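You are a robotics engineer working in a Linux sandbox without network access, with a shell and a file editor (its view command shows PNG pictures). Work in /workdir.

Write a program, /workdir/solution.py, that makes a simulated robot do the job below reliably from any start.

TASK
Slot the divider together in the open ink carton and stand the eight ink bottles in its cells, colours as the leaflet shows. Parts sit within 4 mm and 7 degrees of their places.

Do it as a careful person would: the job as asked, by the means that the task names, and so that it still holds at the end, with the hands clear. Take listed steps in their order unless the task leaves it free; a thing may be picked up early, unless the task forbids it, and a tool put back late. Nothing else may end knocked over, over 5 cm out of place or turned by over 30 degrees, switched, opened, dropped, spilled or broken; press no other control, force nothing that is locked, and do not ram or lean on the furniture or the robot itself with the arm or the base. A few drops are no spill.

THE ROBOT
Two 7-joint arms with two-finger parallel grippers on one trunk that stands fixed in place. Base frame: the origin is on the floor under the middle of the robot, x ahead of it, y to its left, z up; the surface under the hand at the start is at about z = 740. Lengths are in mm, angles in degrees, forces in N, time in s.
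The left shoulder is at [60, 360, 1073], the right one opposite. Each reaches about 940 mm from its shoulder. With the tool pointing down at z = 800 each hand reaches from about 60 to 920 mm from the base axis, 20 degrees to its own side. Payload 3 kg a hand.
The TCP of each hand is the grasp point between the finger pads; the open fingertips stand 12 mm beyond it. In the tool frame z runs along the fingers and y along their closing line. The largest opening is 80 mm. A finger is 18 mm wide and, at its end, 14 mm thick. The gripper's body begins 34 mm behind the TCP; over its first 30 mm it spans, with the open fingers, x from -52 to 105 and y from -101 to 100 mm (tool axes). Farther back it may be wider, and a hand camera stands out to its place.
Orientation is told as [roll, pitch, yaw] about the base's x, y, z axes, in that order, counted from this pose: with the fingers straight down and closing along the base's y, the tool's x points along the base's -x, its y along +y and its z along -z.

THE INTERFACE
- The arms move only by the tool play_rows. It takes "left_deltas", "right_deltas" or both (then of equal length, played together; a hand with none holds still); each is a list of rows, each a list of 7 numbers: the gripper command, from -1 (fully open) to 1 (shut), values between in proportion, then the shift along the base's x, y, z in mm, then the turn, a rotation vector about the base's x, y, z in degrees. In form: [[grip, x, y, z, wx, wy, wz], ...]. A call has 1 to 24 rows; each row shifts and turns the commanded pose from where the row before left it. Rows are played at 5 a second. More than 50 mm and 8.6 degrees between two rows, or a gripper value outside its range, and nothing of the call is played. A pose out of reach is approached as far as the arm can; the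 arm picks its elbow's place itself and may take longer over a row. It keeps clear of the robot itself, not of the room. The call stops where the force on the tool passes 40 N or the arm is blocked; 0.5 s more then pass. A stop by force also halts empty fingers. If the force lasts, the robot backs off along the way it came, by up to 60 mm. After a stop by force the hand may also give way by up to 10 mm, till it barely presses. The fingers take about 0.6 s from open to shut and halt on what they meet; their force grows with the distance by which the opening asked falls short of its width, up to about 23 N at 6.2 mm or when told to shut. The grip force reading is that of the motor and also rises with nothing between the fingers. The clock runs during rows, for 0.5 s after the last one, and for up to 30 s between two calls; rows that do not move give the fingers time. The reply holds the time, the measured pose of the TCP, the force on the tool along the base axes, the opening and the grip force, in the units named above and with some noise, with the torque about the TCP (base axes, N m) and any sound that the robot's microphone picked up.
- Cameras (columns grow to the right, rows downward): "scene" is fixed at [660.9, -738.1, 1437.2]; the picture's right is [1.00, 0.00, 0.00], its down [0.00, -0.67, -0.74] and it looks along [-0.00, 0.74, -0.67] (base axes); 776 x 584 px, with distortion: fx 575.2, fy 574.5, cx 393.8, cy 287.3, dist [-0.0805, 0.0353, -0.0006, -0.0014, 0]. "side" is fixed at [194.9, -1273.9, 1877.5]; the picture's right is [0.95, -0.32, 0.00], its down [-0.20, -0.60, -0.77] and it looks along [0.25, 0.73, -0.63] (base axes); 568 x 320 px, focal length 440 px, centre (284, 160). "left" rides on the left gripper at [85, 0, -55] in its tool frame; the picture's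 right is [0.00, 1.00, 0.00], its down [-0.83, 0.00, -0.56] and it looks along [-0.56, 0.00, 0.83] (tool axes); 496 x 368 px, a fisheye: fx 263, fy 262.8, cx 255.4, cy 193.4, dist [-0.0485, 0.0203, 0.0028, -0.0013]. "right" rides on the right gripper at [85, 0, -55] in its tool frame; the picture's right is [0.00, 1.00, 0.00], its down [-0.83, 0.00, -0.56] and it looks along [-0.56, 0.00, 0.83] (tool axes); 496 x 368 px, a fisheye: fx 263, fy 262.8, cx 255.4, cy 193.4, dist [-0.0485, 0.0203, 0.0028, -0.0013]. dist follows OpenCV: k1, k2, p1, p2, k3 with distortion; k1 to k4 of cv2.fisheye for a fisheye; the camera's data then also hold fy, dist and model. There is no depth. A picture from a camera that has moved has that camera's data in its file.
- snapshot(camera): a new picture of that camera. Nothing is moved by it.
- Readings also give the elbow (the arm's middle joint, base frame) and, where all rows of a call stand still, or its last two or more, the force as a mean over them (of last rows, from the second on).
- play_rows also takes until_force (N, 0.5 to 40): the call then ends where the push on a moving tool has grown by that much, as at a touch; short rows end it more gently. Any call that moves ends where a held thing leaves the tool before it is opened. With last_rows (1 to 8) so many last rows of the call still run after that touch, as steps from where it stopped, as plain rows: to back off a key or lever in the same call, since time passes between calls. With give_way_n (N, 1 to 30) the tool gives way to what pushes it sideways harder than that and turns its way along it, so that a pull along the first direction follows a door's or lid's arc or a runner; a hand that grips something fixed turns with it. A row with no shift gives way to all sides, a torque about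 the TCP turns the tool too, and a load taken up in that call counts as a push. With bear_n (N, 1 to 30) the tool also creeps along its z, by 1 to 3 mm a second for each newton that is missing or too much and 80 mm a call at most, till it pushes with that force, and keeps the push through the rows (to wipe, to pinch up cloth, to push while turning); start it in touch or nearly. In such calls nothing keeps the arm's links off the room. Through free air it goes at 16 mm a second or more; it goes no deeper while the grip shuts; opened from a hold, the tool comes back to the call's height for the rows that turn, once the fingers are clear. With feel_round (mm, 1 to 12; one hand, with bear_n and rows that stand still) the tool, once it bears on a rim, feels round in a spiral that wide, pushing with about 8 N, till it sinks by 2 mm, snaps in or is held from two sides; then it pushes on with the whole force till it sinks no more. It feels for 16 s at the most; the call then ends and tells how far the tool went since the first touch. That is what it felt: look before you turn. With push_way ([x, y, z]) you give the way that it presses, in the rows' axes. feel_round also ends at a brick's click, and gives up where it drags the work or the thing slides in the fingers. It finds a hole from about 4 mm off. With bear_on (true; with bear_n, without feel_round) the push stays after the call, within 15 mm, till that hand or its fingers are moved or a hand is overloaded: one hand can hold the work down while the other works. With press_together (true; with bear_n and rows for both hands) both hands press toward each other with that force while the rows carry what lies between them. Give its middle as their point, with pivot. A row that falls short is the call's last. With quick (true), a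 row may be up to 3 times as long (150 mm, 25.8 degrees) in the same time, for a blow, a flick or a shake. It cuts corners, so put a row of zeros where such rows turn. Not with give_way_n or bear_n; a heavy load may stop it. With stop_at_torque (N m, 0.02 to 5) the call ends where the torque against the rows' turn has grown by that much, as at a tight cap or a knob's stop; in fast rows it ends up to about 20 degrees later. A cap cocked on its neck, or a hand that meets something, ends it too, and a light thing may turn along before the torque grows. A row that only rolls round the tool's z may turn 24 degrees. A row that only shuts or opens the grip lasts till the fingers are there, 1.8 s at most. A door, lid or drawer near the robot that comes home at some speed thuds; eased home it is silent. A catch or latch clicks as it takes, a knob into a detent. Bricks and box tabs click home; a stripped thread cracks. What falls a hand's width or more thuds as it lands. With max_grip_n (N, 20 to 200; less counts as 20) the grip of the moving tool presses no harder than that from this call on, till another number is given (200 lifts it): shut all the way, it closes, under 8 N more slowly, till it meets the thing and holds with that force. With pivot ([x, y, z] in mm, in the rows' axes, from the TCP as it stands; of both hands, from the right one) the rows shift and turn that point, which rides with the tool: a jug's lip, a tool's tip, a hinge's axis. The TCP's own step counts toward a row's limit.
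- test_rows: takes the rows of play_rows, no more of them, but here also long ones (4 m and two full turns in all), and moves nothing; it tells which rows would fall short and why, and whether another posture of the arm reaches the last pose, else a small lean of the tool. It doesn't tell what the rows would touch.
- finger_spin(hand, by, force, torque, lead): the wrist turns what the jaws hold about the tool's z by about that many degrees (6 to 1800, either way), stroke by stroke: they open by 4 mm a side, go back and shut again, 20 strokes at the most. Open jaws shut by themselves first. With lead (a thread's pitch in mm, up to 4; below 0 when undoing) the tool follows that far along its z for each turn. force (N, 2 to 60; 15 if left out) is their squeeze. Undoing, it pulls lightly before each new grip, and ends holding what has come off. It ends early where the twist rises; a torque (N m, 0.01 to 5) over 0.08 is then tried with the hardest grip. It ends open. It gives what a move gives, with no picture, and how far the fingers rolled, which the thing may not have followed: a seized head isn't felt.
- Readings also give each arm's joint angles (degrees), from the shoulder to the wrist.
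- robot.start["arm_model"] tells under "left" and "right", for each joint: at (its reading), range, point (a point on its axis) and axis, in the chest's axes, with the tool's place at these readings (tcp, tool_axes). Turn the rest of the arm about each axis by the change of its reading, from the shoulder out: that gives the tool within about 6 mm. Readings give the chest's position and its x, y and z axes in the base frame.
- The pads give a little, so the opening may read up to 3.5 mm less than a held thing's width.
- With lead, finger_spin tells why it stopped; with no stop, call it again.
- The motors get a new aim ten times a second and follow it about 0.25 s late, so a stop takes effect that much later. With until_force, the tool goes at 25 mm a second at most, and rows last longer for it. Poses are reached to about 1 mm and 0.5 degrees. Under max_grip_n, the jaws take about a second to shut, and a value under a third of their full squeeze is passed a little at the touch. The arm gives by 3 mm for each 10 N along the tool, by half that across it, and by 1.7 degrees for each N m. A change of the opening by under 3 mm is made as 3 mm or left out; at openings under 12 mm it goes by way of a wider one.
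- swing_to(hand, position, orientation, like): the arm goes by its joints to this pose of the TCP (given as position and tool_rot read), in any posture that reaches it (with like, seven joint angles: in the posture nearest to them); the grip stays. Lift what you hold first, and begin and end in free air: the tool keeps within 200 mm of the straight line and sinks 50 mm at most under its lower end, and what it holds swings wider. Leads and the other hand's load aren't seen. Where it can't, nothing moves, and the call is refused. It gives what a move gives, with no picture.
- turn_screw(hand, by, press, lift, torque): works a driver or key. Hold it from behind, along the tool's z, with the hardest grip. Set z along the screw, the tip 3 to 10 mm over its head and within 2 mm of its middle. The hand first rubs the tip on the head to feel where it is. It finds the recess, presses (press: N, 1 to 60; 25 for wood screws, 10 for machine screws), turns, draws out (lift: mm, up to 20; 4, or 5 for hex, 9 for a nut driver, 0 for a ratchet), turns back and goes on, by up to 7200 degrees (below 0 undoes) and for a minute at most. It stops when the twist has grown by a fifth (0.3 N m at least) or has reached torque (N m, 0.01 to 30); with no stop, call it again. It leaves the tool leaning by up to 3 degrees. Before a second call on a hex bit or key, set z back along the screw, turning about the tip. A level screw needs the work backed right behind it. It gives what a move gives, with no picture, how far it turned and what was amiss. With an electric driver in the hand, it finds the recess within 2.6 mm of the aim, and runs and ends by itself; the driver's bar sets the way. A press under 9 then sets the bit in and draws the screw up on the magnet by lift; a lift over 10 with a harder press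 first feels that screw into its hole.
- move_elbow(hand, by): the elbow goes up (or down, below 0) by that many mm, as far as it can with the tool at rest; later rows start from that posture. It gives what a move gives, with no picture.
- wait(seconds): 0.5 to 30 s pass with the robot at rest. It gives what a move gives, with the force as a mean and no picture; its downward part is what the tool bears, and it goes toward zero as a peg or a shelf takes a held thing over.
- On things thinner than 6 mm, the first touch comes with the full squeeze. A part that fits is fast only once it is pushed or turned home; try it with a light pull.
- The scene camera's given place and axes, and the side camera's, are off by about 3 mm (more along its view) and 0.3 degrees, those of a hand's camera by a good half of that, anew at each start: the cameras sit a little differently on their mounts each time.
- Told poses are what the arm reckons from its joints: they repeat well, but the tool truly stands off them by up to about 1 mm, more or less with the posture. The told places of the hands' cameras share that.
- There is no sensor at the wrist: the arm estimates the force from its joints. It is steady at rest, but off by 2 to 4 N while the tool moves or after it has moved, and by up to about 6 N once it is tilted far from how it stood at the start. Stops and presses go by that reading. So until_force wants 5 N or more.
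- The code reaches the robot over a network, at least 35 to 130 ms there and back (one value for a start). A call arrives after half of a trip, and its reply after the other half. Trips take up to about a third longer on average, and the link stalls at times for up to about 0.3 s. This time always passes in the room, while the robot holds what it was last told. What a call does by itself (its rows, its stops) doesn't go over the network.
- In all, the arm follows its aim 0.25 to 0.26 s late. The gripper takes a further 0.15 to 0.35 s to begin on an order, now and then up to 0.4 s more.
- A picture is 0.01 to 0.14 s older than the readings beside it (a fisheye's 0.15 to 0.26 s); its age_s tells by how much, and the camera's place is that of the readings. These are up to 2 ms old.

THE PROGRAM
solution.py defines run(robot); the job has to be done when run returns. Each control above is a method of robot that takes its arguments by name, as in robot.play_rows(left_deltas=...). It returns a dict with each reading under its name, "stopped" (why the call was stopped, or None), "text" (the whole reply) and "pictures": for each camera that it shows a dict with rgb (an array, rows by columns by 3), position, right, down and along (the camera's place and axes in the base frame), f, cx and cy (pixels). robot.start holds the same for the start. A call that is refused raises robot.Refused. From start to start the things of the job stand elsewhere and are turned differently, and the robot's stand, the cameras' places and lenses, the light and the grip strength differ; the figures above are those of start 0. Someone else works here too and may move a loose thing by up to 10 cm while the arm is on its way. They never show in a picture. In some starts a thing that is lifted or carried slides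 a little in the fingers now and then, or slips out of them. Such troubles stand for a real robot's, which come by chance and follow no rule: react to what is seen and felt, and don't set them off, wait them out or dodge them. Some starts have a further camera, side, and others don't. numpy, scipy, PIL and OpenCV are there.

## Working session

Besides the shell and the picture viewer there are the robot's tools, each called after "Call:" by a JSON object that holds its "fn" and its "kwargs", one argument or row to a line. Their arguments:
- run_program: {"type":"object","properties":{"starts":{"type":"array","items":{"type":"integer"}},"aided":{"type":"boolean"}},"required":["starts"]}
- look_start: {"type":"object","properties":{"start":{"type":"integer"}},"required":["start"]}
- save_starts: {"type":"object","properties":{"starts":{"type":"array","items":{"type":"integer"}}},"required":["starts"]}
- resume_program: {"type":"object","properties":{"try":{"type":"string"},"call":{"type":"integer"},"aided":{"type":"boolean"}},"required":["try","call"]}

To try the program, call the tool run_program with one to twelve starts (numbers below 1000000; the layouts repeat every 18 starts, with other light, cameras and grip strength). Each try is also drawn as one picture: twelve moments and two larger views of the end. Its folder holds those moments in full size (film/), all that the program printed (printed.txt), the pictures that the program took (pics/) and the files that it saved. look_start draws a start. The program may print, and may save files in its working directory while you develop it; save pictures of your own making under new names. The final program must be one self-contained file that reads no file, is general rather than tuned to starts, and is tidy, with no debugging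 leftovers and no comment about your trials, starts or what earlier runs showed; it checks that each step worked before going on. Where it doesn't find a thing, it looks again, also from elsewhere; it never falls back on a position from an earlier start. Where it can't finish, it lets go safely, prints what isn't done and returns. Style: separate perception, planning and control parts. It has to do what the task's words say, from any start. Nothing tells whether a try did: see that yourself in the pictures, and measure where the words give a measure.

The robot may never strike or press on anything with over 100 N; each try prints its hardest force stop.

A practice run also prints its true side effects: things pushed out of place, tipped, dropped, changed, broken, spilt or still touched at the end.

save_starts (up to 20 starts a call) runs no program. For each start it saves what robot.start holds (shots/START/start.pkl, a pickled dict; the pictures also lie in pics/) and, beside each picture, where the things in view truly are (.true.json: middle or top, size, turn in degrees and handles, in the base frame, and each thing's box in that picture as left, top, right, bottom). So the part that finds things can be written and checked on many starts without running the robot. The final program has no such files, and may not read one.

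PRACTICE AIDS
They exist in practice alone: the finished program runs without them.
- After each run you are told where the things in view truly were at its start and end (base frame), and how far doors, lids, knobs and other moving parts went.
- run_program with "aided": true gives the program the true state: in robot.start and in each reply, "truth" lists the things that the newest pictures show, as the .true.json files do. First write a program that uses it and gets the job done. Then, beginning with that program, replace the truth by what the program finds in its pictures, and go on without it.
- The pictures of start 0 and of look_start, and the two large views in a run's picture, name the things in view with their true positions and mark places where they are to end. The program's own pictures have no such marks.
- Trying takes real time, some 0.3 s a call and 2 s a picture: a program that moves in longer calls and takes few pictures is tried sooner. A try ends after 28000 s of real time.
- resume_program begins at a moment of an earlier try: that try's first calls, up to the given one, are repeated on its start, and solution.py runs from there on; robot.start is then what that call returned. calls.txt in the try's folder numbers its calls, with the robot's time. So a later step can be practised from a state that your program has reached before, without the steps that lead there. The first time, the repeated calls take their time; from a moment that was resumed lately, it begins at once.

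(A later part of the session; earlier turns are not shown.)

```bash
        held = [self.arm.load.riding_on(view.tool)] if self.arm.load else []
        carton = track(self.world.carton, [view], self.world.things(but=self.world.carton) + held)
        if not carton:
            raise NotSeen('the carton where it was')
        self.world.carton = carton

    def check_carton(self):
        """Looks down into the full carton and reopens the places whose bottles are not there."""
        world = self.world
        hand = 'left' if world.carton.position[1] > 0 else 'right'
        arm = self.use(hand)
        yaw = heading(world.carton.position - SHOULDER[hand])
        self.travel(Pose(world.carton.position + 190 * UP + 30 * unit(yaw), yaw, 10))
        view = arm.look()
        self.track_carton(view)
        for place in world.places:
            if place.part.kind == 'bottle':
                place.filled = self.is_seated(place, view)
        if world.open_places():
            raise NotSeen('all bottles in their cells')

    def is_seated(self, place, view):
        seat = self.world.seat(place)
        others = [thing for thing in self.world.things() if length(thing.middle - seat.middle) > 1 or thing.kind != seat.kind]
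        seen = track(seat, [view], others, by=3)
        return bool(seen) and length((seen.position - seat.position)[:2]) < 3.5

    # ---- choosing the next move

    def advance(self):
        """Makes the next move: a part into its place, or else a part to where it can be taken."""
        world = self.world
        step = min(place.step for place in world.open_places())
        places = [place for place in world.open_places() if place.step == step]
        for arm in self.arms.values():
            if arm.load:
                self.use(arm.hand)
                return self.dispose(places)
        for place in places:
            transfer = None
            for thing in filter(place.suits, world.loose):
                if thing.upright:
                    budget = transfer.cost if transfer else math.inf
                    transfer = self.planner.transfer(thing, world.seat(place), self.arm.hand, budget) or transfer
            if transfer:
                return self.take(transfer) and self.fill(place)
        for thing in world.loose:
            if any(place.suits(thing) for place in places) and self.move_aside(thing):
                return
        raise Trouble('no way found to bring the next part to its place')

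    def move_aside(self, thing):
        """Stands a thing on a free spot, or if it lies badly for that, first lays it there."""
        spots = self.planner.free_spots(thing)[:12]
        lying = [resting(thing.kind, thing.colour, spot.position, yaw, lying=True)
                 for spot in spots[:3] for yaw in (0, 180)] if not thing.upright else []
        for target in spots + lying:
            transfer = self.planner.transfer(thing, target, self.arm.hand)
            if transfer:
                if self.take(transfer):
                    self.put_aside(target)
                return True
        return False

    def dispose(self, places):
        """Finds a use for what the working hand still holds after a trouble."""
        arm = self.arm
        for place in places:
            if place.suits(arm.load) and self.planner.set_down(arm.hand, arm.load, self.world.seat(place))[1]:
                return self.fill(place)
        self.free_hand()

    def free_hand(self):
        arm = self.arm
        for target in self.planner.free_spots(arm.load.riding_on(arm.pose)):
            for option in (target, resting(target.kind, target.colour, target.position, 0, lying=True)):
                if self.planner.set_down(arm.hand, arm.load, option)[1]:
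                    return self.put_aside(option)
        raise Trouble(f'no spot found for the {arm.load.name}')

    # ---- handling

    def take(self, transfer):
        """Grasps a thing. Gives False where the arm cannot make this transfer after all."""
        world, thing, grasp = self.world, transfer.thing, transfer.grasp
        arm = self.use(transfer.hand)
        load = thing.seen_from(grasp)
        arm.grip = 1 - openings(thing, grasp)[0] / 40
        try:
            self.travel(grasp.drawn_back(HOVER), then=[grasp, raised(grasp, load), raised(transfer.set_down, load), transfer.set_down])
        except NoWay:
            self.planner.refused += [(arm.hand, grasp)]
            return False
        view = arm.look()
        seen = track(thing, [view], world.things(but=thing))
        if not seen:
            raise NotSeen(f'the {thing.name} where it was')
        world.relocate(thing, seen)
        if stray_bottle(world, view):
            raise Trouble('a bottle has been moved')
        turned = 0 if thing.kind == 'bottle' and thing.upright else wrap(seen.yaw - thing.yaw)
        grasp = Pose(seen.to_base(thing.to_own(grasp.position)), grasp.yaw + turned, grasp.pitch)
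        arm.settle(grasp.drawn_back(HOVER))
        if arm.feel(grasp, 10, 5):
            arm.move(grasp.drawn_back(HOVER))
            raise Trouble(f'the fingers met something on their way to the {thing.name}')
        arm.settle(grasp)
        arm.grasp(seen)
        world.loose.remove(seen)
        return True

    def carry_over(self, target):
        """Carries the load over target; gives the planned set-down pose and a view from there."""
        arm = self.arm
        pose = self.planner.set_down(arm.hand, arm.load, target)[1]
        if not pose:
            raise Trouble(f'no room to put the {arm.load.name} down')
        try:
            self.travel(self.planner.lookout(arm.hand, pose, arm.load), then=[raised(pose, arm.load), pose])
        except NoWay:
            self.planner.refused += [(arm.hand, pose)]
            raise
        view = arm.look()
        arm.load = track_held(arm.load, view) or arm.load
        return pose, view

    def aim(self, planned, target):
        """The set-down pose nearest to the planned one, for the load as it is held now."""
        poses = set_down_poses(self.arm.load, target, self.planner.lowest_tip(target))
        if not poses:
            raise Trouble(f'the {self.arm.load.name} has turned in the fingers')
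        pose = min(poses, key=lambda pose: abs(wrap(pose.yaw - planned.yaw)))
        return replace(pose, yaw=planned.yaw + wrap(pose.yaw - planned.yaw))

    def lower(self, pose, to_touch):
        """Lowers the load to pose and tells whether it got there."""
        arm = self.arm
        touched = arm.feel(pose.shifted(5 * UP) if to_touch else pose, 9, 4)
        if to_touch and not touched:
            arm.feel(pose.shifted(-4 * UP), 6, 1.5)
        return arm.pose.position[2] < pose.position[2] + 8

    def let_go(self):
        arm = self.arm
        arm.release()
        arm.move(raised(arm.pose), step=15)

    def fill(self, place):
        world, arm = self.world, self.arm
        pose, view = self.carry_over(world.seat(place))
        self.track_carton(view)
        if stray_bottle(world, view):
            raise Trouble('a bottle has been moved')

        def over_rim(pose):
            return pose.shifted((world.carton.bounds[1][2] + 8 - arm.load.riding_on(pose).position[2]) * UP)

        for along, across in NUDGES:
            above = over_rim(self.aim(pose, world.seat(place)))
            arm.move(above.at_height(max(arm.pose.position[2], above.position[2])), above, step=20)
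            view = arm.look()
            if place.part.kind == 'bottle':
                arm.load = track_held(arm.load, view) or arm.load
            self.track_carton(view)
            pose = self.aim(pose, world.seat(place)).shifted(along * unit(pose.yaw) + across * unit(pose.yaw + 90))
            arm.settle(over_rim(pose))
            if self.lower(pose, to_touch=place.part.kind != 'short'):
                break
            arm.move(arm.pose.at_height(above.position[2]), step=10)
        else:
            print(f'the {arm.load.name} does not go in; taking it anew')
            return self.free_hand()
        self.let_go()
        view = arm.look()
        place.filled = True
        self.track_carton(view)
        place.filled = self.is_seated(place, view)
        if not place.filled:
            raise NotSeen(f'the {place.part.name} in its place')

    def put_aside(self, target):
        arm = self.arm
        pose, view = self.carry_over(target)
        if stray_bottle(self.world, view):
            raise Trouble('a bottle has been moved')
        pose = self.aim(pose, target)
        arm.move(raised(pose, arm.load), pose.shifted(25 * UP), step=20)
        arm.settle(pose.shifted(25 * UP))
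        if not self.lower(pose, to_touch=True):
            raise Trouble(f'the {arm.load.name} met something on its way down')
        self.world.loose.append(target)
        self.let_go()

    def finish(self):
        for hand, arm in self.arms.items():
            try:
                if arm.load:
                    self.use(hand)
                    self.free_hand()
            except Trouble as trouble:
                print(trouble)
        try:
            for hand in SIDE:
                self.use(hand)
        except Trouble as trouble:
            print(trouble)
        left = [place.part.name for place in self.world.open_places()]
        print('not done: the leaflet could not be read' if not self.world.places else
              f'not done: {", ".join(left)}' if left else 'done')


def run(robot):
    Job(robot).run()
E
python3 - <<'E'
s=open('/workdir/src/a_head.py').read()
s=s.replace('''def unit(degrees):''','''class NoWay(Trouble):
    def __init__(self, hand):
        super().__init__(f'no clear way found for the {hand} arm')


def unit(degrees):''')
open('/workdir/src/a_head.py','w').write(s)
E
cat > tmp/dbg.py <<'E'


# ---------------- debug harness (development only)
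import json, time, traceback
_L = open('log.txt', 'w'); _META = []; _TRUTH = [None]; _T0 = time.time(); _NOW = [0]
def log(*a): _L.write(f'{_NOW[0]:6.1f} ' + ' '.join(str(np.round(x, 1).tolist()) if isinstance(x, np.ndarray) else f'{x:.2f}' if isinstance(x, float) else str(x) for x in a) + '\n'); _L.flush()
_print = print
def print(*a): log('PRINT', *a); _print(*a)
def fp(p): return f'{np.round(p.position,1).tolist()} y{p.yaw:.0f} p{getattr(p,"pitch",0):.0f}' if p else None
def _wrap(cls, name, after=None, before=None):
    f = cls[name] if isinstance(cls, dict) else getattr(cls, name)
    def g(*a, **k):
        if before: before(*a, **k)
        r = f(*a, **k)
        if after: after(r, *a, **k)
        return r
    cls.__setitem__(name, g) if isinstance(cls, dict) else setattr(cls, name, g)
def _true(thing):
    if not _TRUTH[0]: return ''
    c = [t for t in _TRUTH[0] if thing.kind in t['name'] and (thing.kind != 'bottle' or thing.colour in t['name'])]
    if not c: return 'truth: none'
    t = min(c, key=lambda t: length(thing.middle - t['centre'])); return f'err {np.round(thing.middle - t["centre"], 1).tolist()} tilt {t["tilt"]}'
_SUP = [0]
_wrap(globals(), 'fit', lambda r, *a, **k: _SUP.__setitem__(0, float(r[1])))
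_wrap(globals(), 'track', lambda r, t, *a, **k: log('  track', t.name, _SUP[0], *((r.position - t.position, wrap(r.yaw - t.yaw), _true(r)) if r else ('FAIL', fp(t), _true(t)))))
_wrap(globals(), 'track_held', lambda r, t, v: log('  held', t.name, _SUP[0], *((r.position - t.position, float(np.degrees(np.arcsin(np.cross(t.axes[:, 2], r.axes[:, 2])[1]))), _true(r.riding_on(v.tool))) if r else ('FAIL',))))
_wrap(Job, 'take', before=lambda s, t: log('TAKE', t.thing.name, t.hand, f'cost {t.cost:.0f}', fp(t.grasp), '->', fp(t.set_down)), after=lambda r, s, t: r or log('  REFUSED'))
_wrap(Job, 'lower', lambda r, s, p, **k: log('  lower', r, s.arm.pose.position - p.position))
_wrap(Job, 'understand', lambda r, s, v: log('SURVEY', len(v), 'unseen', s.unseen, [(t.name, np.round(t.middle).tolist(), round(t.yaw), *(() if t.upright else ('LYING',))) for t in (s.world.carton, s.world.rack, s.world.leaflet, *s.world.loose)]))
_wrap(Arm, 'can_follow', lambda r, s, w: r or log('  cannot follow', _NOW[1], [fp(p) for p in w]))
_wrap(Arm, 'calibrate', lambda r, s, v: log('mount', s.hand, s.mount_error))
_NOW.append('')
class _Robot:
    def __init__(s, r): s.r = r; s.start = r.start; s.Refused = r.Refused; s.last = r.start
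    def __getattr__(s, n):
        def g(**k):
            r = getattr(s.r, n)(**k); _NOW[0] = r.get('time', _NOW[0])
            if 'left_opening' in r: s.last = r
            if n == 'test_rows': _NOW[1] = r['text'][:400]
            if n == 'snapshot':
                _TRUTH[0] = r.get('truth'); st = [f.name for f in traceback.extract_stack()]
                _META.append(dict(tag=st[-3], cam=k['camera'], truth=r.get('truth'), opening=s.last.get(k['camera'] + '_opening'))); json.dump(_META, open('meta.json', 'w')); log('  pic', len(_META) - 1, st[-3])
            if r.get('stopped') and 'changed by as much' not in r['stopped']: log('  STOP', r['stopped'])
            if 'heard' in r['text']: log('  HEARD', [l for l in r['text'].split('\n') if 'heard' in l])
            return r
        return g
def run(robot):
    try: Job(_Robot(robot)).run()
    finally: log('END real', time.time() - _T0, 'cpu', time.process_time())
E
cat > tmp/mk.sh <<'E'
#!/bin/sh
# mk.sh [extra files...] : builds solution.py
cd /workdir; cat src/[a-z]_*.py "$@" > solution.py; python3 -c "import ast;ast.parse(open('solution.py').read())"; wc -l solution.py
E
chmod +x tmp/mk.sh; tmp/mk.sh tmp/dbg.py
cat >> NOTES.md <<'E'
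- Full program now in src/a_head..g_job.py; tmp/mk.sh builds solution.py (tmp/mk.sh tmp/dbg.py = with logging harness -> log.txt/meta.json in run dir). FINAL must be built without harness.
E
cat > tmp/ev5.py <<'E'
import sys; sys.path.insert(0,'tmp')
from lib import *
import time
for s in map(int,sys.argv[1:]):
    m=run_shots(s); E=errs(m); xs=[x for x in m if x['tag'] in('survey','leaflet') and x['cam']!='scene']; V=[mkview(x,E[x['cam']]) for x in xs]
    t0=time.time(); J=Job.__new__(Job); J.world=w=World(); J.arms={}; J.planner=P=Planner(w)
    try: J.understand(V)
    except Trouble as e: print(s,e); continue
    out=[s,J.unseen,''.join(p.part.colour[0:3:2] for p in w.places[4:]),round(time.time()-t0,1)]; hand='right'; t0=time.time()
    for place in w.places:
        tr=None
        for th in filter(place.suits,w.loose): tr=P.transfer(th,w.seat(place),hand,tr.cost if tr else math.inf) or tr
        if not tr: out.append('NONE'); continue
        hand=tr.hand; load=tr.thing.seen_from(tr.grasp); w.loose.remove(tr.thing); lo=P.lookout(hand,tr.set_down,load); way=next(P.routes(hand,tr.grasp,lo,load,0),None)
        out.append(f'{hand[0]}{tr.cost:.0f}p{tr.grasp.pitch}'+('!' if not way else '^' if length(way[1].position-way[0].position)>1 else '')+('?' if load.kind!='bottle' and length((lo.position-tr.set_down.position)[:2])<1 else '')); place.filled=True
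    print(*out,round(time.time()-t0,1))
E
python3 tmp/ev5.py 0 1 2 3 4 5 6 7 8 > tmp/o1.txt & python3 tmp/ev5.py 9 10 11 12 13 14 15 16 17 > tmp/o2.txt; wait; cat tmp/o1.txt tmp/o2.txt
```

```text
1501 solution.py
0 [] gerdbubabubagerd 5.1 l23p-10 r23p0? l17p0 r41p-28? r0p0 r0p0 r7p-10^ r20p20 r4p0 r12p0 l35p-10^ r34p-10^ 3.6
1 [] gerdbubabubagerd 3.1 l6p0 l13p0 l13p0 l13p0 r2p0 r0p0^ r0p0 r0p0 r2p0^ r12p0^ r12p0^ r12p0^ 1.6
2 [] gerdbubabubagerd 2.6 l7p0 l14p0 l14p0 l14p0 r14p-10 r2p0 r1p0 r0p0 l3p0^ r16p0^ r12p0^ l14p0^ 1.3
3 [] gerdbubabubagerd 4.1 l14p0 l14p0 l14p0 l14p0 r2p0 r0p0^ r0p0 r0p0 r1p0^ r12p0^ r12p0^ r12p0^ 1.4
4 [] gerdbubabubagerd 3.9 l7p0 l14p0 l14p0 l14p0 l8p0 l3p0 r8p0 r1p0 r8p-10 r12p0 r11p0 r12p0 1.4
5 [] gerdbubabubagerd 4.3 l6p0 l15p0 l15p0 l15p0 l0p0 r3p0 r1p0 r1p0 l6p0^ l14p0^ r13p0 r11p0^ 1.6
6 [] gerdbubabubagerd 4.4 l6p0 l14p0 l14p0 l14p0 l0p0 l1p0^ r3p0 r1p0^ r1p0^ r11p0^ r11p0^ r11p0^ 1.4
7 [] gerdbubabubagerd 3.8 l41p0 l15p0 l16p0 l15p0 l0p0 r3p0 r1p0 r2p0^ r1p0^ r20p0 r11p0^ r12p0^ 2.3
8 [] gerdbubabubagerd 4.3 l7p0 l14p0 l14p0 l14p0 r2p0 r0p0 r0p0 r0p0 r1p0^ r12p0^ r12p0 r12p0^ 1.8
9 [] gerdbubabubagerd 3.7 l6p0 l15p0 l15p0 l15p0 r2p0 r1p0 r1p0 r1p0 r1p0^ r12p0 r12p0 r12p0 1.6
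10 [] gerdbubabubagerd 2.2 l6p0 l15p0 l15p0 l15p0 r6p0 r1p0 r1p0 r1p0 l3p0^ r14p0 r21p-10^ r12p0 1.4
11 [] gerdbubabubagerd 5.2 l7p0 l15p0 l14p0 l15p0 r9p-10 r1p0 r1p0 r1p0 r27p-28^ r21p-10^ r30p-10^ r12p0 2.3
12 [] gerdbubabubagerd 5.1 l16p0 l16p0 l16p0 l16p0? l3p0 l0p0 l4p0 l17p-10 l7p0 r48p-20 l52p-20 l48p-20 1.7
13 [] gerdbubabubagerd 3.7 l22p10 l15p0 l15p0 NONE r2p0 r0p0 r0p0^ r0p0^ r2p0^ r12p0^ r12p0^ r12p0^ 1.3
14 [] gerdbubabubagerd 3.9 l6p0 l15p0 l15p0 l15p0 r2p0 r0p0 r0p0 r0p0 r24p-28^ r13p0^ r16p0 r12p0 1.7
15 [] gerdbubabubagerd 3.9 l7p0 l14p0 l14p0 l15p0 l2p0 r3p0 r2p0 r1p0 r1p0^ r13p0^ r18p0^ r12p0^ 1.7
16 [] gerdbubabubagerd 5.8 l5p0 l15p0 l15p0 l15p0 r2p0 r1p0 r1p0 r2p0 l28p-28^ r45p-28^ r12p0^ r12p0 1.9
17 [] gerdbubabubagerd 4.4 l7p0 l15p0 l15p0 l15p0 r2p0 r1p0 r1p0 r1p0 r1p0^ r11p0^ r11p0^ r12p0 1.3
```

```bash
cd /workdir && wc -l src/*.py && cat tmp/mk.sh && cat tmp/dbg.py && cat src/a_head.py src/b_world.py
```

```text
   97 src/a_head.py
  265 src/b_world.py
  217 src/c_vision.py
  219 src/d_search.py
  226 src/e_plan.py
  110 src/f_arm.py
  318 src/g_job.py
 1452 total
#!/bin/sh
# mk.sh [extra files...] : builds solution.py
cd /workdir; cat src/[a-z]_*.py "$@" > solution.py; python3 -c "import ast;ast.parse(open('solution.py').read())"; wc -l solution.py


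# ---------------- debug harness (development only)
import json, time, traceback
_L = open('log.txt', 'w'); _META = []; _TRUTH = [None]; _T0 = time.time(); _NOW = [0]
def log(*a): _L.write(f'{_NOW[0]:6.1f} ' + ' '.join(str(np.round(x, 1).tolist()) if isinstance(x, np.ndarray) else f'{x:.2f}' if isinstance(x, float) else str(x) for x in a) + '\n'); _L.flush()
_print = print
def print(*a): log('PRINT', *a); _print(*a)
def fp(p): return f'{np.round(p.position,1).tolist()} y{p.yaw:.0f} p{getattr(p,"pitch",0):.0f}' if p else None
def _wrap(cls, name, after=None, before=None):
    f = cls[name] if isinstance(cls, dict) else getattr(cls, name)
    def g(*a, **k):
        if before: before(*a, **k)
        r = f(*a, **k)
        if after: after(r, *a, **k)
        return r
    cls.__setitem__(name, g) if isinstance(cls, dict) else setattr(cls, name, g)
def _true(thing):
    if not _TRUTH[0]: return ''
    c = [t for t in _TRUTH[0] if thing.kind in t['name'] and (thing.kind != 'bottle' or thing.colour in t['name'])]
    if not c: return 'truth: none'
    t = min(c, key=lambda t: length(thing.middle - t['centre'])); return f'err {np.round(thing.middle - t["centre"], 1).tolist()} tilt {t["tilt"]}'
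_SUP = [0]
_wrap(globals(), 'fit', lambda r, *a, **k: _SUP.__setitem__(0, float(r[1])))
_wrap(globals(), 'track', lambda r, t, *a, **k: log('  track', t.name, _SUP[0], *((r.position - t.position, wrap(r.yaw - t.yaw), _true(r)) if r else ('FAIL', fp(t), _true(t)))))
_wrap(globals(), 'track_held', lambda r, t, v: log('  held', t.name, _SUP[0], *((r.position - t.position, float(np.degrees(np.arcsin(np.cross(t.axes[:, 2], r.axes[:, 2])[1]))), _true(r.riding_on(v.tool))) if r else ('FAIL',))))
_wrap(Job, 'take', before=lambda s, t: log('TAKE', t.thing.name, t.hand, f'cost {t.cost:.0f}', fp(t.grasp), '->', fp(t.set_down)), after=lambda r, s, t: r or log('  REFUSED'))
_wrap(Job, 'lower', lambda r, s, p, **k: log('  lower', r, s.arm.pose.position - p.position))
_wrap(Job, 'understand', lambda r, s, v: log('SURVEY', len(v), 'unseen', s.unseen, [(t.name, np.round(t.middle).tolist(), round(t.yaw), *(() if t.upright else ('LYING',))) for t in (s.world.carton, s.world.rack, s.world.leaflet, *s.world.loose)]))
_wrap(Arm, 'can_follow', lambda r, s, w: r or log('  cannot follow', _NOW[1], [fp(p) for p in w]))
_wrap(Arm, 'calibrate', lambda r, s, v: log('mount', s.hand, s.mount_error))
_NOW.append('')
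class _Robot:
    def __init__(s, r): s.r = r; s.start = r.start; s.Refused = r.Refused; s.last = r.start
    def __getattr__(s, n):
        def g(**k):
            r = getattr(s.r, n)(**k); _NOW[0] = r.get('time', _NOW[0])
            if 'left_opening' in r: s.last = r
            if n == 'test_rows': _NOW[1] = r['text'][:400]
            if n == 'snapshot':
                _TRUTH[0] = r.get('truth'); st = [f.name for f in traceback.extract_stack()]
                _META.append(dict(tag=st[-3], cam=k['camera'], truth=r.get('truth'), opening=s.last.get(k['camera'] + '_opening'))); json.dump(_META, open('meta.json', 'w')); log('  pic', len(_META) - 1, st[-3])
            if r.get('stopped') and 'changed by as much' not in r['stopped']: log('  STOP', r['stopped'])
            if 'heard' in r['text']: log('  HEARD', [l for l in r['text'].split('\n') if 'heard' in l])
            return r
        return g
def run(robot):
    try: Job(_Robot(robot)).run()
    finally: log('END real', time.time() - _T0, 'cpu', time.process_time())
"""Slots the divider together in the ink carton and fills its cells as the leaflet shows.

The parts of this file: the world model, perception, planning, arm control and the job.
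Lengths are in mm and angles in degrees, in the base frame unless a name says otherwise.
"""
import itertools
import math
from collections import Counter
from dataclasses import dataclass, replace
from functools import cached_property, lru_cache

import cv2
import numpy as np
from scipy import ndimage
from scipy.spatial.transform import Rotation

# ============================================================================================
# World model: the measures of the things, their shapes and where they are believed to be
# ============================================================================================

TABLE = 739.0
CARTON_LONG, CARTON_WIDE, CARTON_HIGH, WALL, CELL = 165.0, 85.0, 54.0, 4.0, 40.0
STRIP_LENGTH = {'long': 156.0, 'short': 76.0}
STRIP_HIGH, STRIP_THICK, SLOT_MOUTH, CHAMFER = 48.0, 3.0, 7.6, (3.0, 6.0)
RACK_WIDE, RACK_LONG, RACK_HIGH, RACK_FLOOR = 110.0, 186.0, 22.0, 8.0
RIDGE_WIDE, GROOVE_WIDE, GROOVES = 8.5, 5.0, (-75.0, -25.0, 25.0, 75.0)
BOTTLE_HIGH, BOTTLE_RADIUS, CAP_RADIUS = 86.0, 17.0, 12.0
LABEL_FROM, LABEL_TO, SHOULDER_FROM, CAP_FROM = 11.2, 39.0, 57.0, 68.0
SHEET_WIDE, SHEET_LONG, SHEET_LEAN, STAND_DEEP = 420.0, 303.0, 30.0, 193.0
INKS = ('red', 'green', 'blue', 'black')
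X, Y, UP = np.eye(3)


class Trouble(Exception):
    """Something is not as expected; the job goes on after a new look round."""


class NotSeen(Trouble):
    def __init__(self, what):
        super().__init__(f'cannot see {what}')


class NoWay(Trouble):
    def __init__(self, hand):
        super().__init__(f'no clear way found for the {hand} arm')


def unit(degrees):
    return np.array([math.cos(math.radians(degrees)), math.sin(math.radians(degrees)), 0.0])


def heading(vector):
    return math.degrees(math.atan2(vector[1], vector[0]))


def wrap(degrees, period=360.0):
    return (degrees + period / 2) % period - period / 2


def turn(rotation_vector):
    return Rotation.from_rotvec(np.radians(rotation_vector)).as_matrix()


def length(vectors):
    return np.linalg.norm(vectors, axis=-1)


def normalised(vectors):
    return vectors / (length(vectors)[..., None] + 1e-9)


@dataclass(frozen=True)
class Pose:
    """A pose of the tool. A positive pitch swings the fingertips toward the camera's side."""
    position: np.ndarray
    yaw: float
    pitch: float = 0.0

    @cached_property
    def axes(self):
        c, s = math.cos(math.radians(self.pitch)), math.sin(math.radians(self.pitch))
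        ahead, across = unit(self.yaw), unit(self.yaw + 90)
        return np.column_stack([s * UP - c * ahead, across, -s * ahead - c * UP])

    def shifted(self, by):
        return replace(self, position=self.position + by)

    def at_height(self, z):
        return self.shifted((z - self.position[2]) * UP)

    def drawn_back(self, by):
        return self.shifted(-by * self.axes[:, 2])

    def towards(self, other, share):
        return Pose(self.position + share * (other.position - self.position),
                    self.yaw + share * (other.yaw - self.yaw),
                    self.pitch + share * (other.pitch - self.pitch))


def box(low, high, rounding=0.0):
    """A solid: its middle, its half sizes and the radius of its upright edges."""
    low, high = np.array(low, float), np.array(high, float)
    return np.r_[(low + high) / 2, (high - low) / 2, rounding]


def block(long, wide, bottom, top, y=0.0):
    return box((-long / 2, y - wide / 2, bottom), (long / 2, y + wide / 2, top))


def cylinder(radius, bottom, top):
    return box((-radius, -radius, bottom), (radius, radius, top), radius)


def solid_distance(solid, points):
    """Signed distance of points from a solid, both in the same frame."""
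    rounding = solid[6]
    over = np.abs(points - solid[:3]) - solid[3:6]
    a, b = over[..., 0] + rounding, over[..., 1] + rounding
    side = np.hypot(np.maximum(a, 0), np.maximum(b, 0)) + np.minimum(np.maximum(a, b), 0) - rounding
    end = over[..., 2]
    return np.hypot(np.maximum(side, 0), np.maximum(end, 0)) + np.minimum(np.maximum(side, end), 0)


def line(start, end, step):
    """Samples along an edge, each a point followed by the edge's direction."""
    start, end = np.array(start, float), np.array(end, float)
    count = max(3, round(length(end - start) / step))
    points = start + np.outer((np.arange(count) + 0.5) / count, end - start)
    return np.hstack([points, np.tile(normalised(end - start), (count, 1))])


def circle(radius, z, count=32):
    spokes = np.array([unit(360 * i / count) for i in range(count)])
    return np.hstack([radius * spokes + z * UP, np.cross(UP, spokes)])


CORNERS = np.array(list(itertools.product((-1, 1), repeat=3)))


def box_edges(solid, step):
    return np.vstack([line(solid[:3] + solid[3:6] * a, solid[:3] + solid[3:6] * b, step)
                      for a, b in itertools.combinations(CORNERS, 2) if a @ b == 1])


@dataclass(frozen=True)
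class Shape:
    """The solids and the sharp edges of a kind of thing, about the middle of its foot."""
    solids: list
    edges: np.ndarray
    round_parts: tuple = ()

    def outline(self, eye):
        """The sharp edges and the contours of the round parts, as seen from eye."""
        contours = []
        for radius, bottom, top in self.round_parts:
            spread = math.degrees(math.acos(min(1.0, radius / max(1.0, length(eye[:2])))))
            for sign in (-1, 1):
                foot = radius * unit(heading(eye) + sign * spread)
                contours.append(line(foot + bottom * UP, foot + top * UP, 3))
        return np.vstack([self.edges, *contours])


def carton_shape():
    long, wide = CARTON_LONG / 2, CARTON_WIDE / 2
    solids = [block(CARTON_LONG, CARTON_WIDE, 0, WALL)]
    for sign in (-1, 1):
        solids.append(block(CARTON_LONG, WALL, 0, CARTON_HIGH, sign * (wide - WALL / 2)))
        solids.append(box((sign * (long - WALL / 2) - WALL / 2, -wide, 0),
                          (sign * (long - WALL / 2) + WALL / 2, wide, CARTON_HIGH)))
    hollow = box_edges(block(CARTON_LONG - 2 * WALL, CARTON_WIDE - 2 * WALL, WALL, CARTON_HIGH), 4)
    outside = box_edges(block(CARTON_LONG, CARTON_WIDE, 0, CARTON_HIGH), 4)
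    return Shape(solids, np.vstack([outside, hollow[hollow[:, 2] == CARTON_HIGH]]))


def rack_shape():
    solids = [block(RACK_WIDE, RACK_LONG, 0, RACK_FLOOR)]
    solids += [block(RACK_WIDE, RIDGE_WIDE, RACK_FLOOR, RACK_HIGH,
                     groove + sign * (GROOVE_WIDE + RIDGE_WIDE) / 2)
               for groove in GROOVES for sign in (-1, 1)]
    return Shape(solids, np.vstack([box_edges(solids[0], 5)] + [box_edges(s, 12) for s in solids[1:]]))


def strip_shape(kind):
    end, half = STRIP_LENGTH[kind] / 2, STRIP_THICK / 2
    mouths = [slot + side * SLOT_MOUTH / 2 for slot in (-CELL, 0, CELL) for side in (-1, 1)]
    top = [(x, STRIP_HIGH) for x in (-end, *(mouths if kind == 'long' else ()), end)]
    rest = [top[-1], (end, CHAMFER[1]), (end - CHAMFER[0], 0), (CHAMFER[0] - end, 0), (-end, CHAMFER[1]), top[0]]
    sides = [*zip(top[::2], top[1::2]), *zip(rest, rest[1:])]
    edges = [line((a[0], y, a[1]), (b[0], y, b[1]), 4) for a, b in sides for y in (-half, half)]
    edges += [line((x, -0.8, z), (x, 0.8, z), 0.4) for x, z in top + rest[1:-1]]
    return Shape([block(2 * end, STRIP_THICK, 0, STRIP_HIGH)], np.vstack(edges))


def bottle_shape():
    solids = [cylinder(BOTTLE_RADIUS, 0, SHOULDER_FROM + 2), cylinder(CAP_RADIUS, 0, BOTTLE_HIGH)]
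    rings = [circle(BOTTLE_RADIUS, z) for z in (3, LABEL_FROM, LABEL_TO)]
    return Shape(solids, np.vstack([*rings, circle(CAP_RADIUS - 0.2, BOTTLE_HIGH - 0.2)]),
                 ((BOTTLE_RADIUS, 4, SHOULDER_FROM - 2), (CAP_RADIUS, CAP_FROM, BOTTLE_HIGH)))


def leaflet_shape():
    edges = box_edges(box((-SHEET_WIDE / 2, 0, 0), (SHEET_WIDE / 2, 1, SHEET_LONG)), 8)
    stand = box((-SHEET_WIDE / 2, 0, 0), (SHEET_WIDE / 2, STAND_DEEP, SHEET_LONG))
    return Shape([stand], edges[edges[:, 1] == 0])


SHAPES = {'carton': carton_shape(), 'rack': rack_shape(), 'bottle': bottle_shape(),
          'long': strip_shape('long'), 'short': strip_shape('short'), 'leaflet': leaflet_shape()}


FINGER = [box((-9, 0, -5), (9, 14, 11)), box((-10, 8, -18), (10, 21, -5)), box((-11, 12, -34), (11, 26, -18))]
HAND = [box((-21, -101, -60), (21, 101, -34)), box((-32, -104, -112), (32, 104, -60)),
        box((-54, -20, -84), (-26, 20, -43)), box((72, -15, -84), (112, 15, -48)),
        box((21, -15, -100), (112, 15, -70)), cylinder(70, -260, -112)]


def fingers(opening):
    return [(solid + np.r_[0, opening / 2, np.zeros(5)]) * (1, sign, 1, 1, 1, 1, 1)
            for solid in FINGER for sign in (-1, 1)]


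@lru_cache
def gripper_shape(opening):
    edges = [box_edges(solid, 5) for solid in fingers(opening)] + [box_edges(solid, 14) for solid in HAND[:-1]]
    return Shape(fingers(opening) + HAND, np.vstack(edges + [circle(70, z, 16) for z in (-112, -185, -260)]))


@dataclass(eq=False)
class Thing:
    kind: str
    position: np.ndarray
    axes: np.ndarray
    colour: str = 'card'
    opening: float = 0.0

    @property
    def shape(self):
        return gripper_shape(round(self.opening)) if self.kind == 'gripper' else SHAPES[self.kind]

    @property
    def name(self):
        return {'bottle': f'{self.colour} bottle', 'long': 'long strip', 'short': 'short strip'}.get(self.kind, self.kind)

    @property
    def yaw(self):
        return heading(self.axes[:, 0])

    @property
    def upright(self):
        return self.axes[2, 2] > 0.9

    @property
    def middle(self):
        return self.to_base((BOTTLE_HIGH if self.kind == 'bottle' else STRIP_HIGH) / 2 * UP)

    @cached_property
    def points(self):
        return self.to_base(self.shape.edges[:, :3])

    @cached_property
    def bounds(self):
        return self.points.min(0), self.points.max(0)

    def to_base(self, points):
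        return np.asarray(points) @ self.axes.T + self.position

    def to_own(self, points):
        return (points - self.position) @ self.axes

    def seen_from(self, frame):
        """This thing in the axes of frame, which is a pose or another thing."""
        return replace(self, position=(self.position - frame.position) @ frame.axes, axes=frame.axes.T @ self.axes)

    def riding_on(self, frame):
        """The reverse of seen_from."""
        return replace(self, position=frame.position + frame.axes @ self.position, axes=frame.axes @ self.axes)

    def gap(self, other, enough=40.0):
        """The distance between two things, told exactly only below enough."""
        gap = enough
        for a, b in ((self, other), (other, self)):
            low, high = a.bounds
            near = b.points[((b.points > low - gap) & (b.points < high + gap)).all(1)]
            if len(near):
                gap = min(gap, a.distance(near).min())
        return gap

    def distance(self, points):
        own = self.to_own(points)
        return np.min([solid_distance(solid, own) for solid in self.shape.solids], axis=0)

    def hides(self, points, eye):
        """Tells for each point whether this thing lies between it and eye."""
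        starts = self.to_own(points)
        rays = self.to_own(eye) - starts + 1e-9
        hidden = np.zeros(len(points), bool)
        for solid in self.shape.solids:
            a, b = (solid[:3] - solid[3:6] - starts) / rays, (solid[:3] + solid[3:6] - starts) / rays
            enters, leaves = np.minimum(a, b).max(1).clip(0, 1), np.maximum(a, b).min(1).clip(0, 1)
            hit = np.flatnonzero(leaves > enters)
            if len(hit):
                along = np.linspace(enters[hit], leaves[hit], 7)[1:-1, :, None]
                hidden[hit] |= solid_distance(solid, starts[hit] + along * rays[hit]).min(0) < -0.25
        return hidden


def resting(kind, colour, spot, yaw, lying=False):
    """A thing on the table. A lying one has its middle over spot and its top toward yaw + 90."""
    foot, axes = np.array([spot[0], spot[1], TABLE]), turn(yaw * UP)
    if kind == 'leaflet':
        axes = axes @ turn(-SHEET_LEAN * X)
    elif lying:
        high, thick = (BOTTLE_HIGH, 2 * BOTTLE_RADIUS) if kind == 'bottle' else (STRIP_HIGH, STRIP_THICK)
        axes = axes @ turn(-90 * X)
        foot += thick / 2 * UP - high / 2 * axes[:, 2]
    return Thing(kind, foot, axes, colour)


@dataclass(eq=False)
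class Place:
    """A place in the carton. The leaflet's steps are done in the order of their numbers."""
    step: int
    part: Thing
    filled: bool = False

    def suits(self, thing):
        return (thing.kind, thing.colour) == (self.part.kind, self.part.colour)


def places_for(rows):
    """The places of all parts, from the colours of the carton's back row and front row."""
    places = [Place(1, Thing('long', WALL * UP, np.eye(3)))]
    places += [Place(3 if x else 2, Thing('short', np.array([x, 0, WALL]), turn(90 * UP))) for x in (0, -CELL, CELL)]
    for step, y, row in zip((4, 5), (CELL / 2, -CELL / 2), rows):
        places += [Place(step, Thing('bottle', np.array([(column - 1.5) * CELL, y, WALL]), np.eye(3), colour))
                   for column, colour in enumerate(row)]
    return places


class World:
    def __init__(self):
        self.carton = self.rack = self.leaflet = self.wall = None
        self.places = []
        self.loose = []

    def seat(self, place):
        return place.part.riding_on(self.carton)

    def open_places(self):
        return [place for place in self.places if not place.filled]

    def things(self, but=None):
        seated = [self.seat(place) for place in self.places if place.filled]
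        return [thing for thing in (self.carton, self.rack, self.leaflet, *self.loose, *seated)
                if thing and thing is not but]

    def grooves(self, kind):
        """A strip of this kind in each groove of the rack."""
        return [Thing(kind, np.array([0, y, RACK_FLOOR]), np.eye(3)).riding_on(self.rack) for y in GROOVES]

    def relocate(self, old, new):
        self.loose[self.loose.index(old)] = new
```

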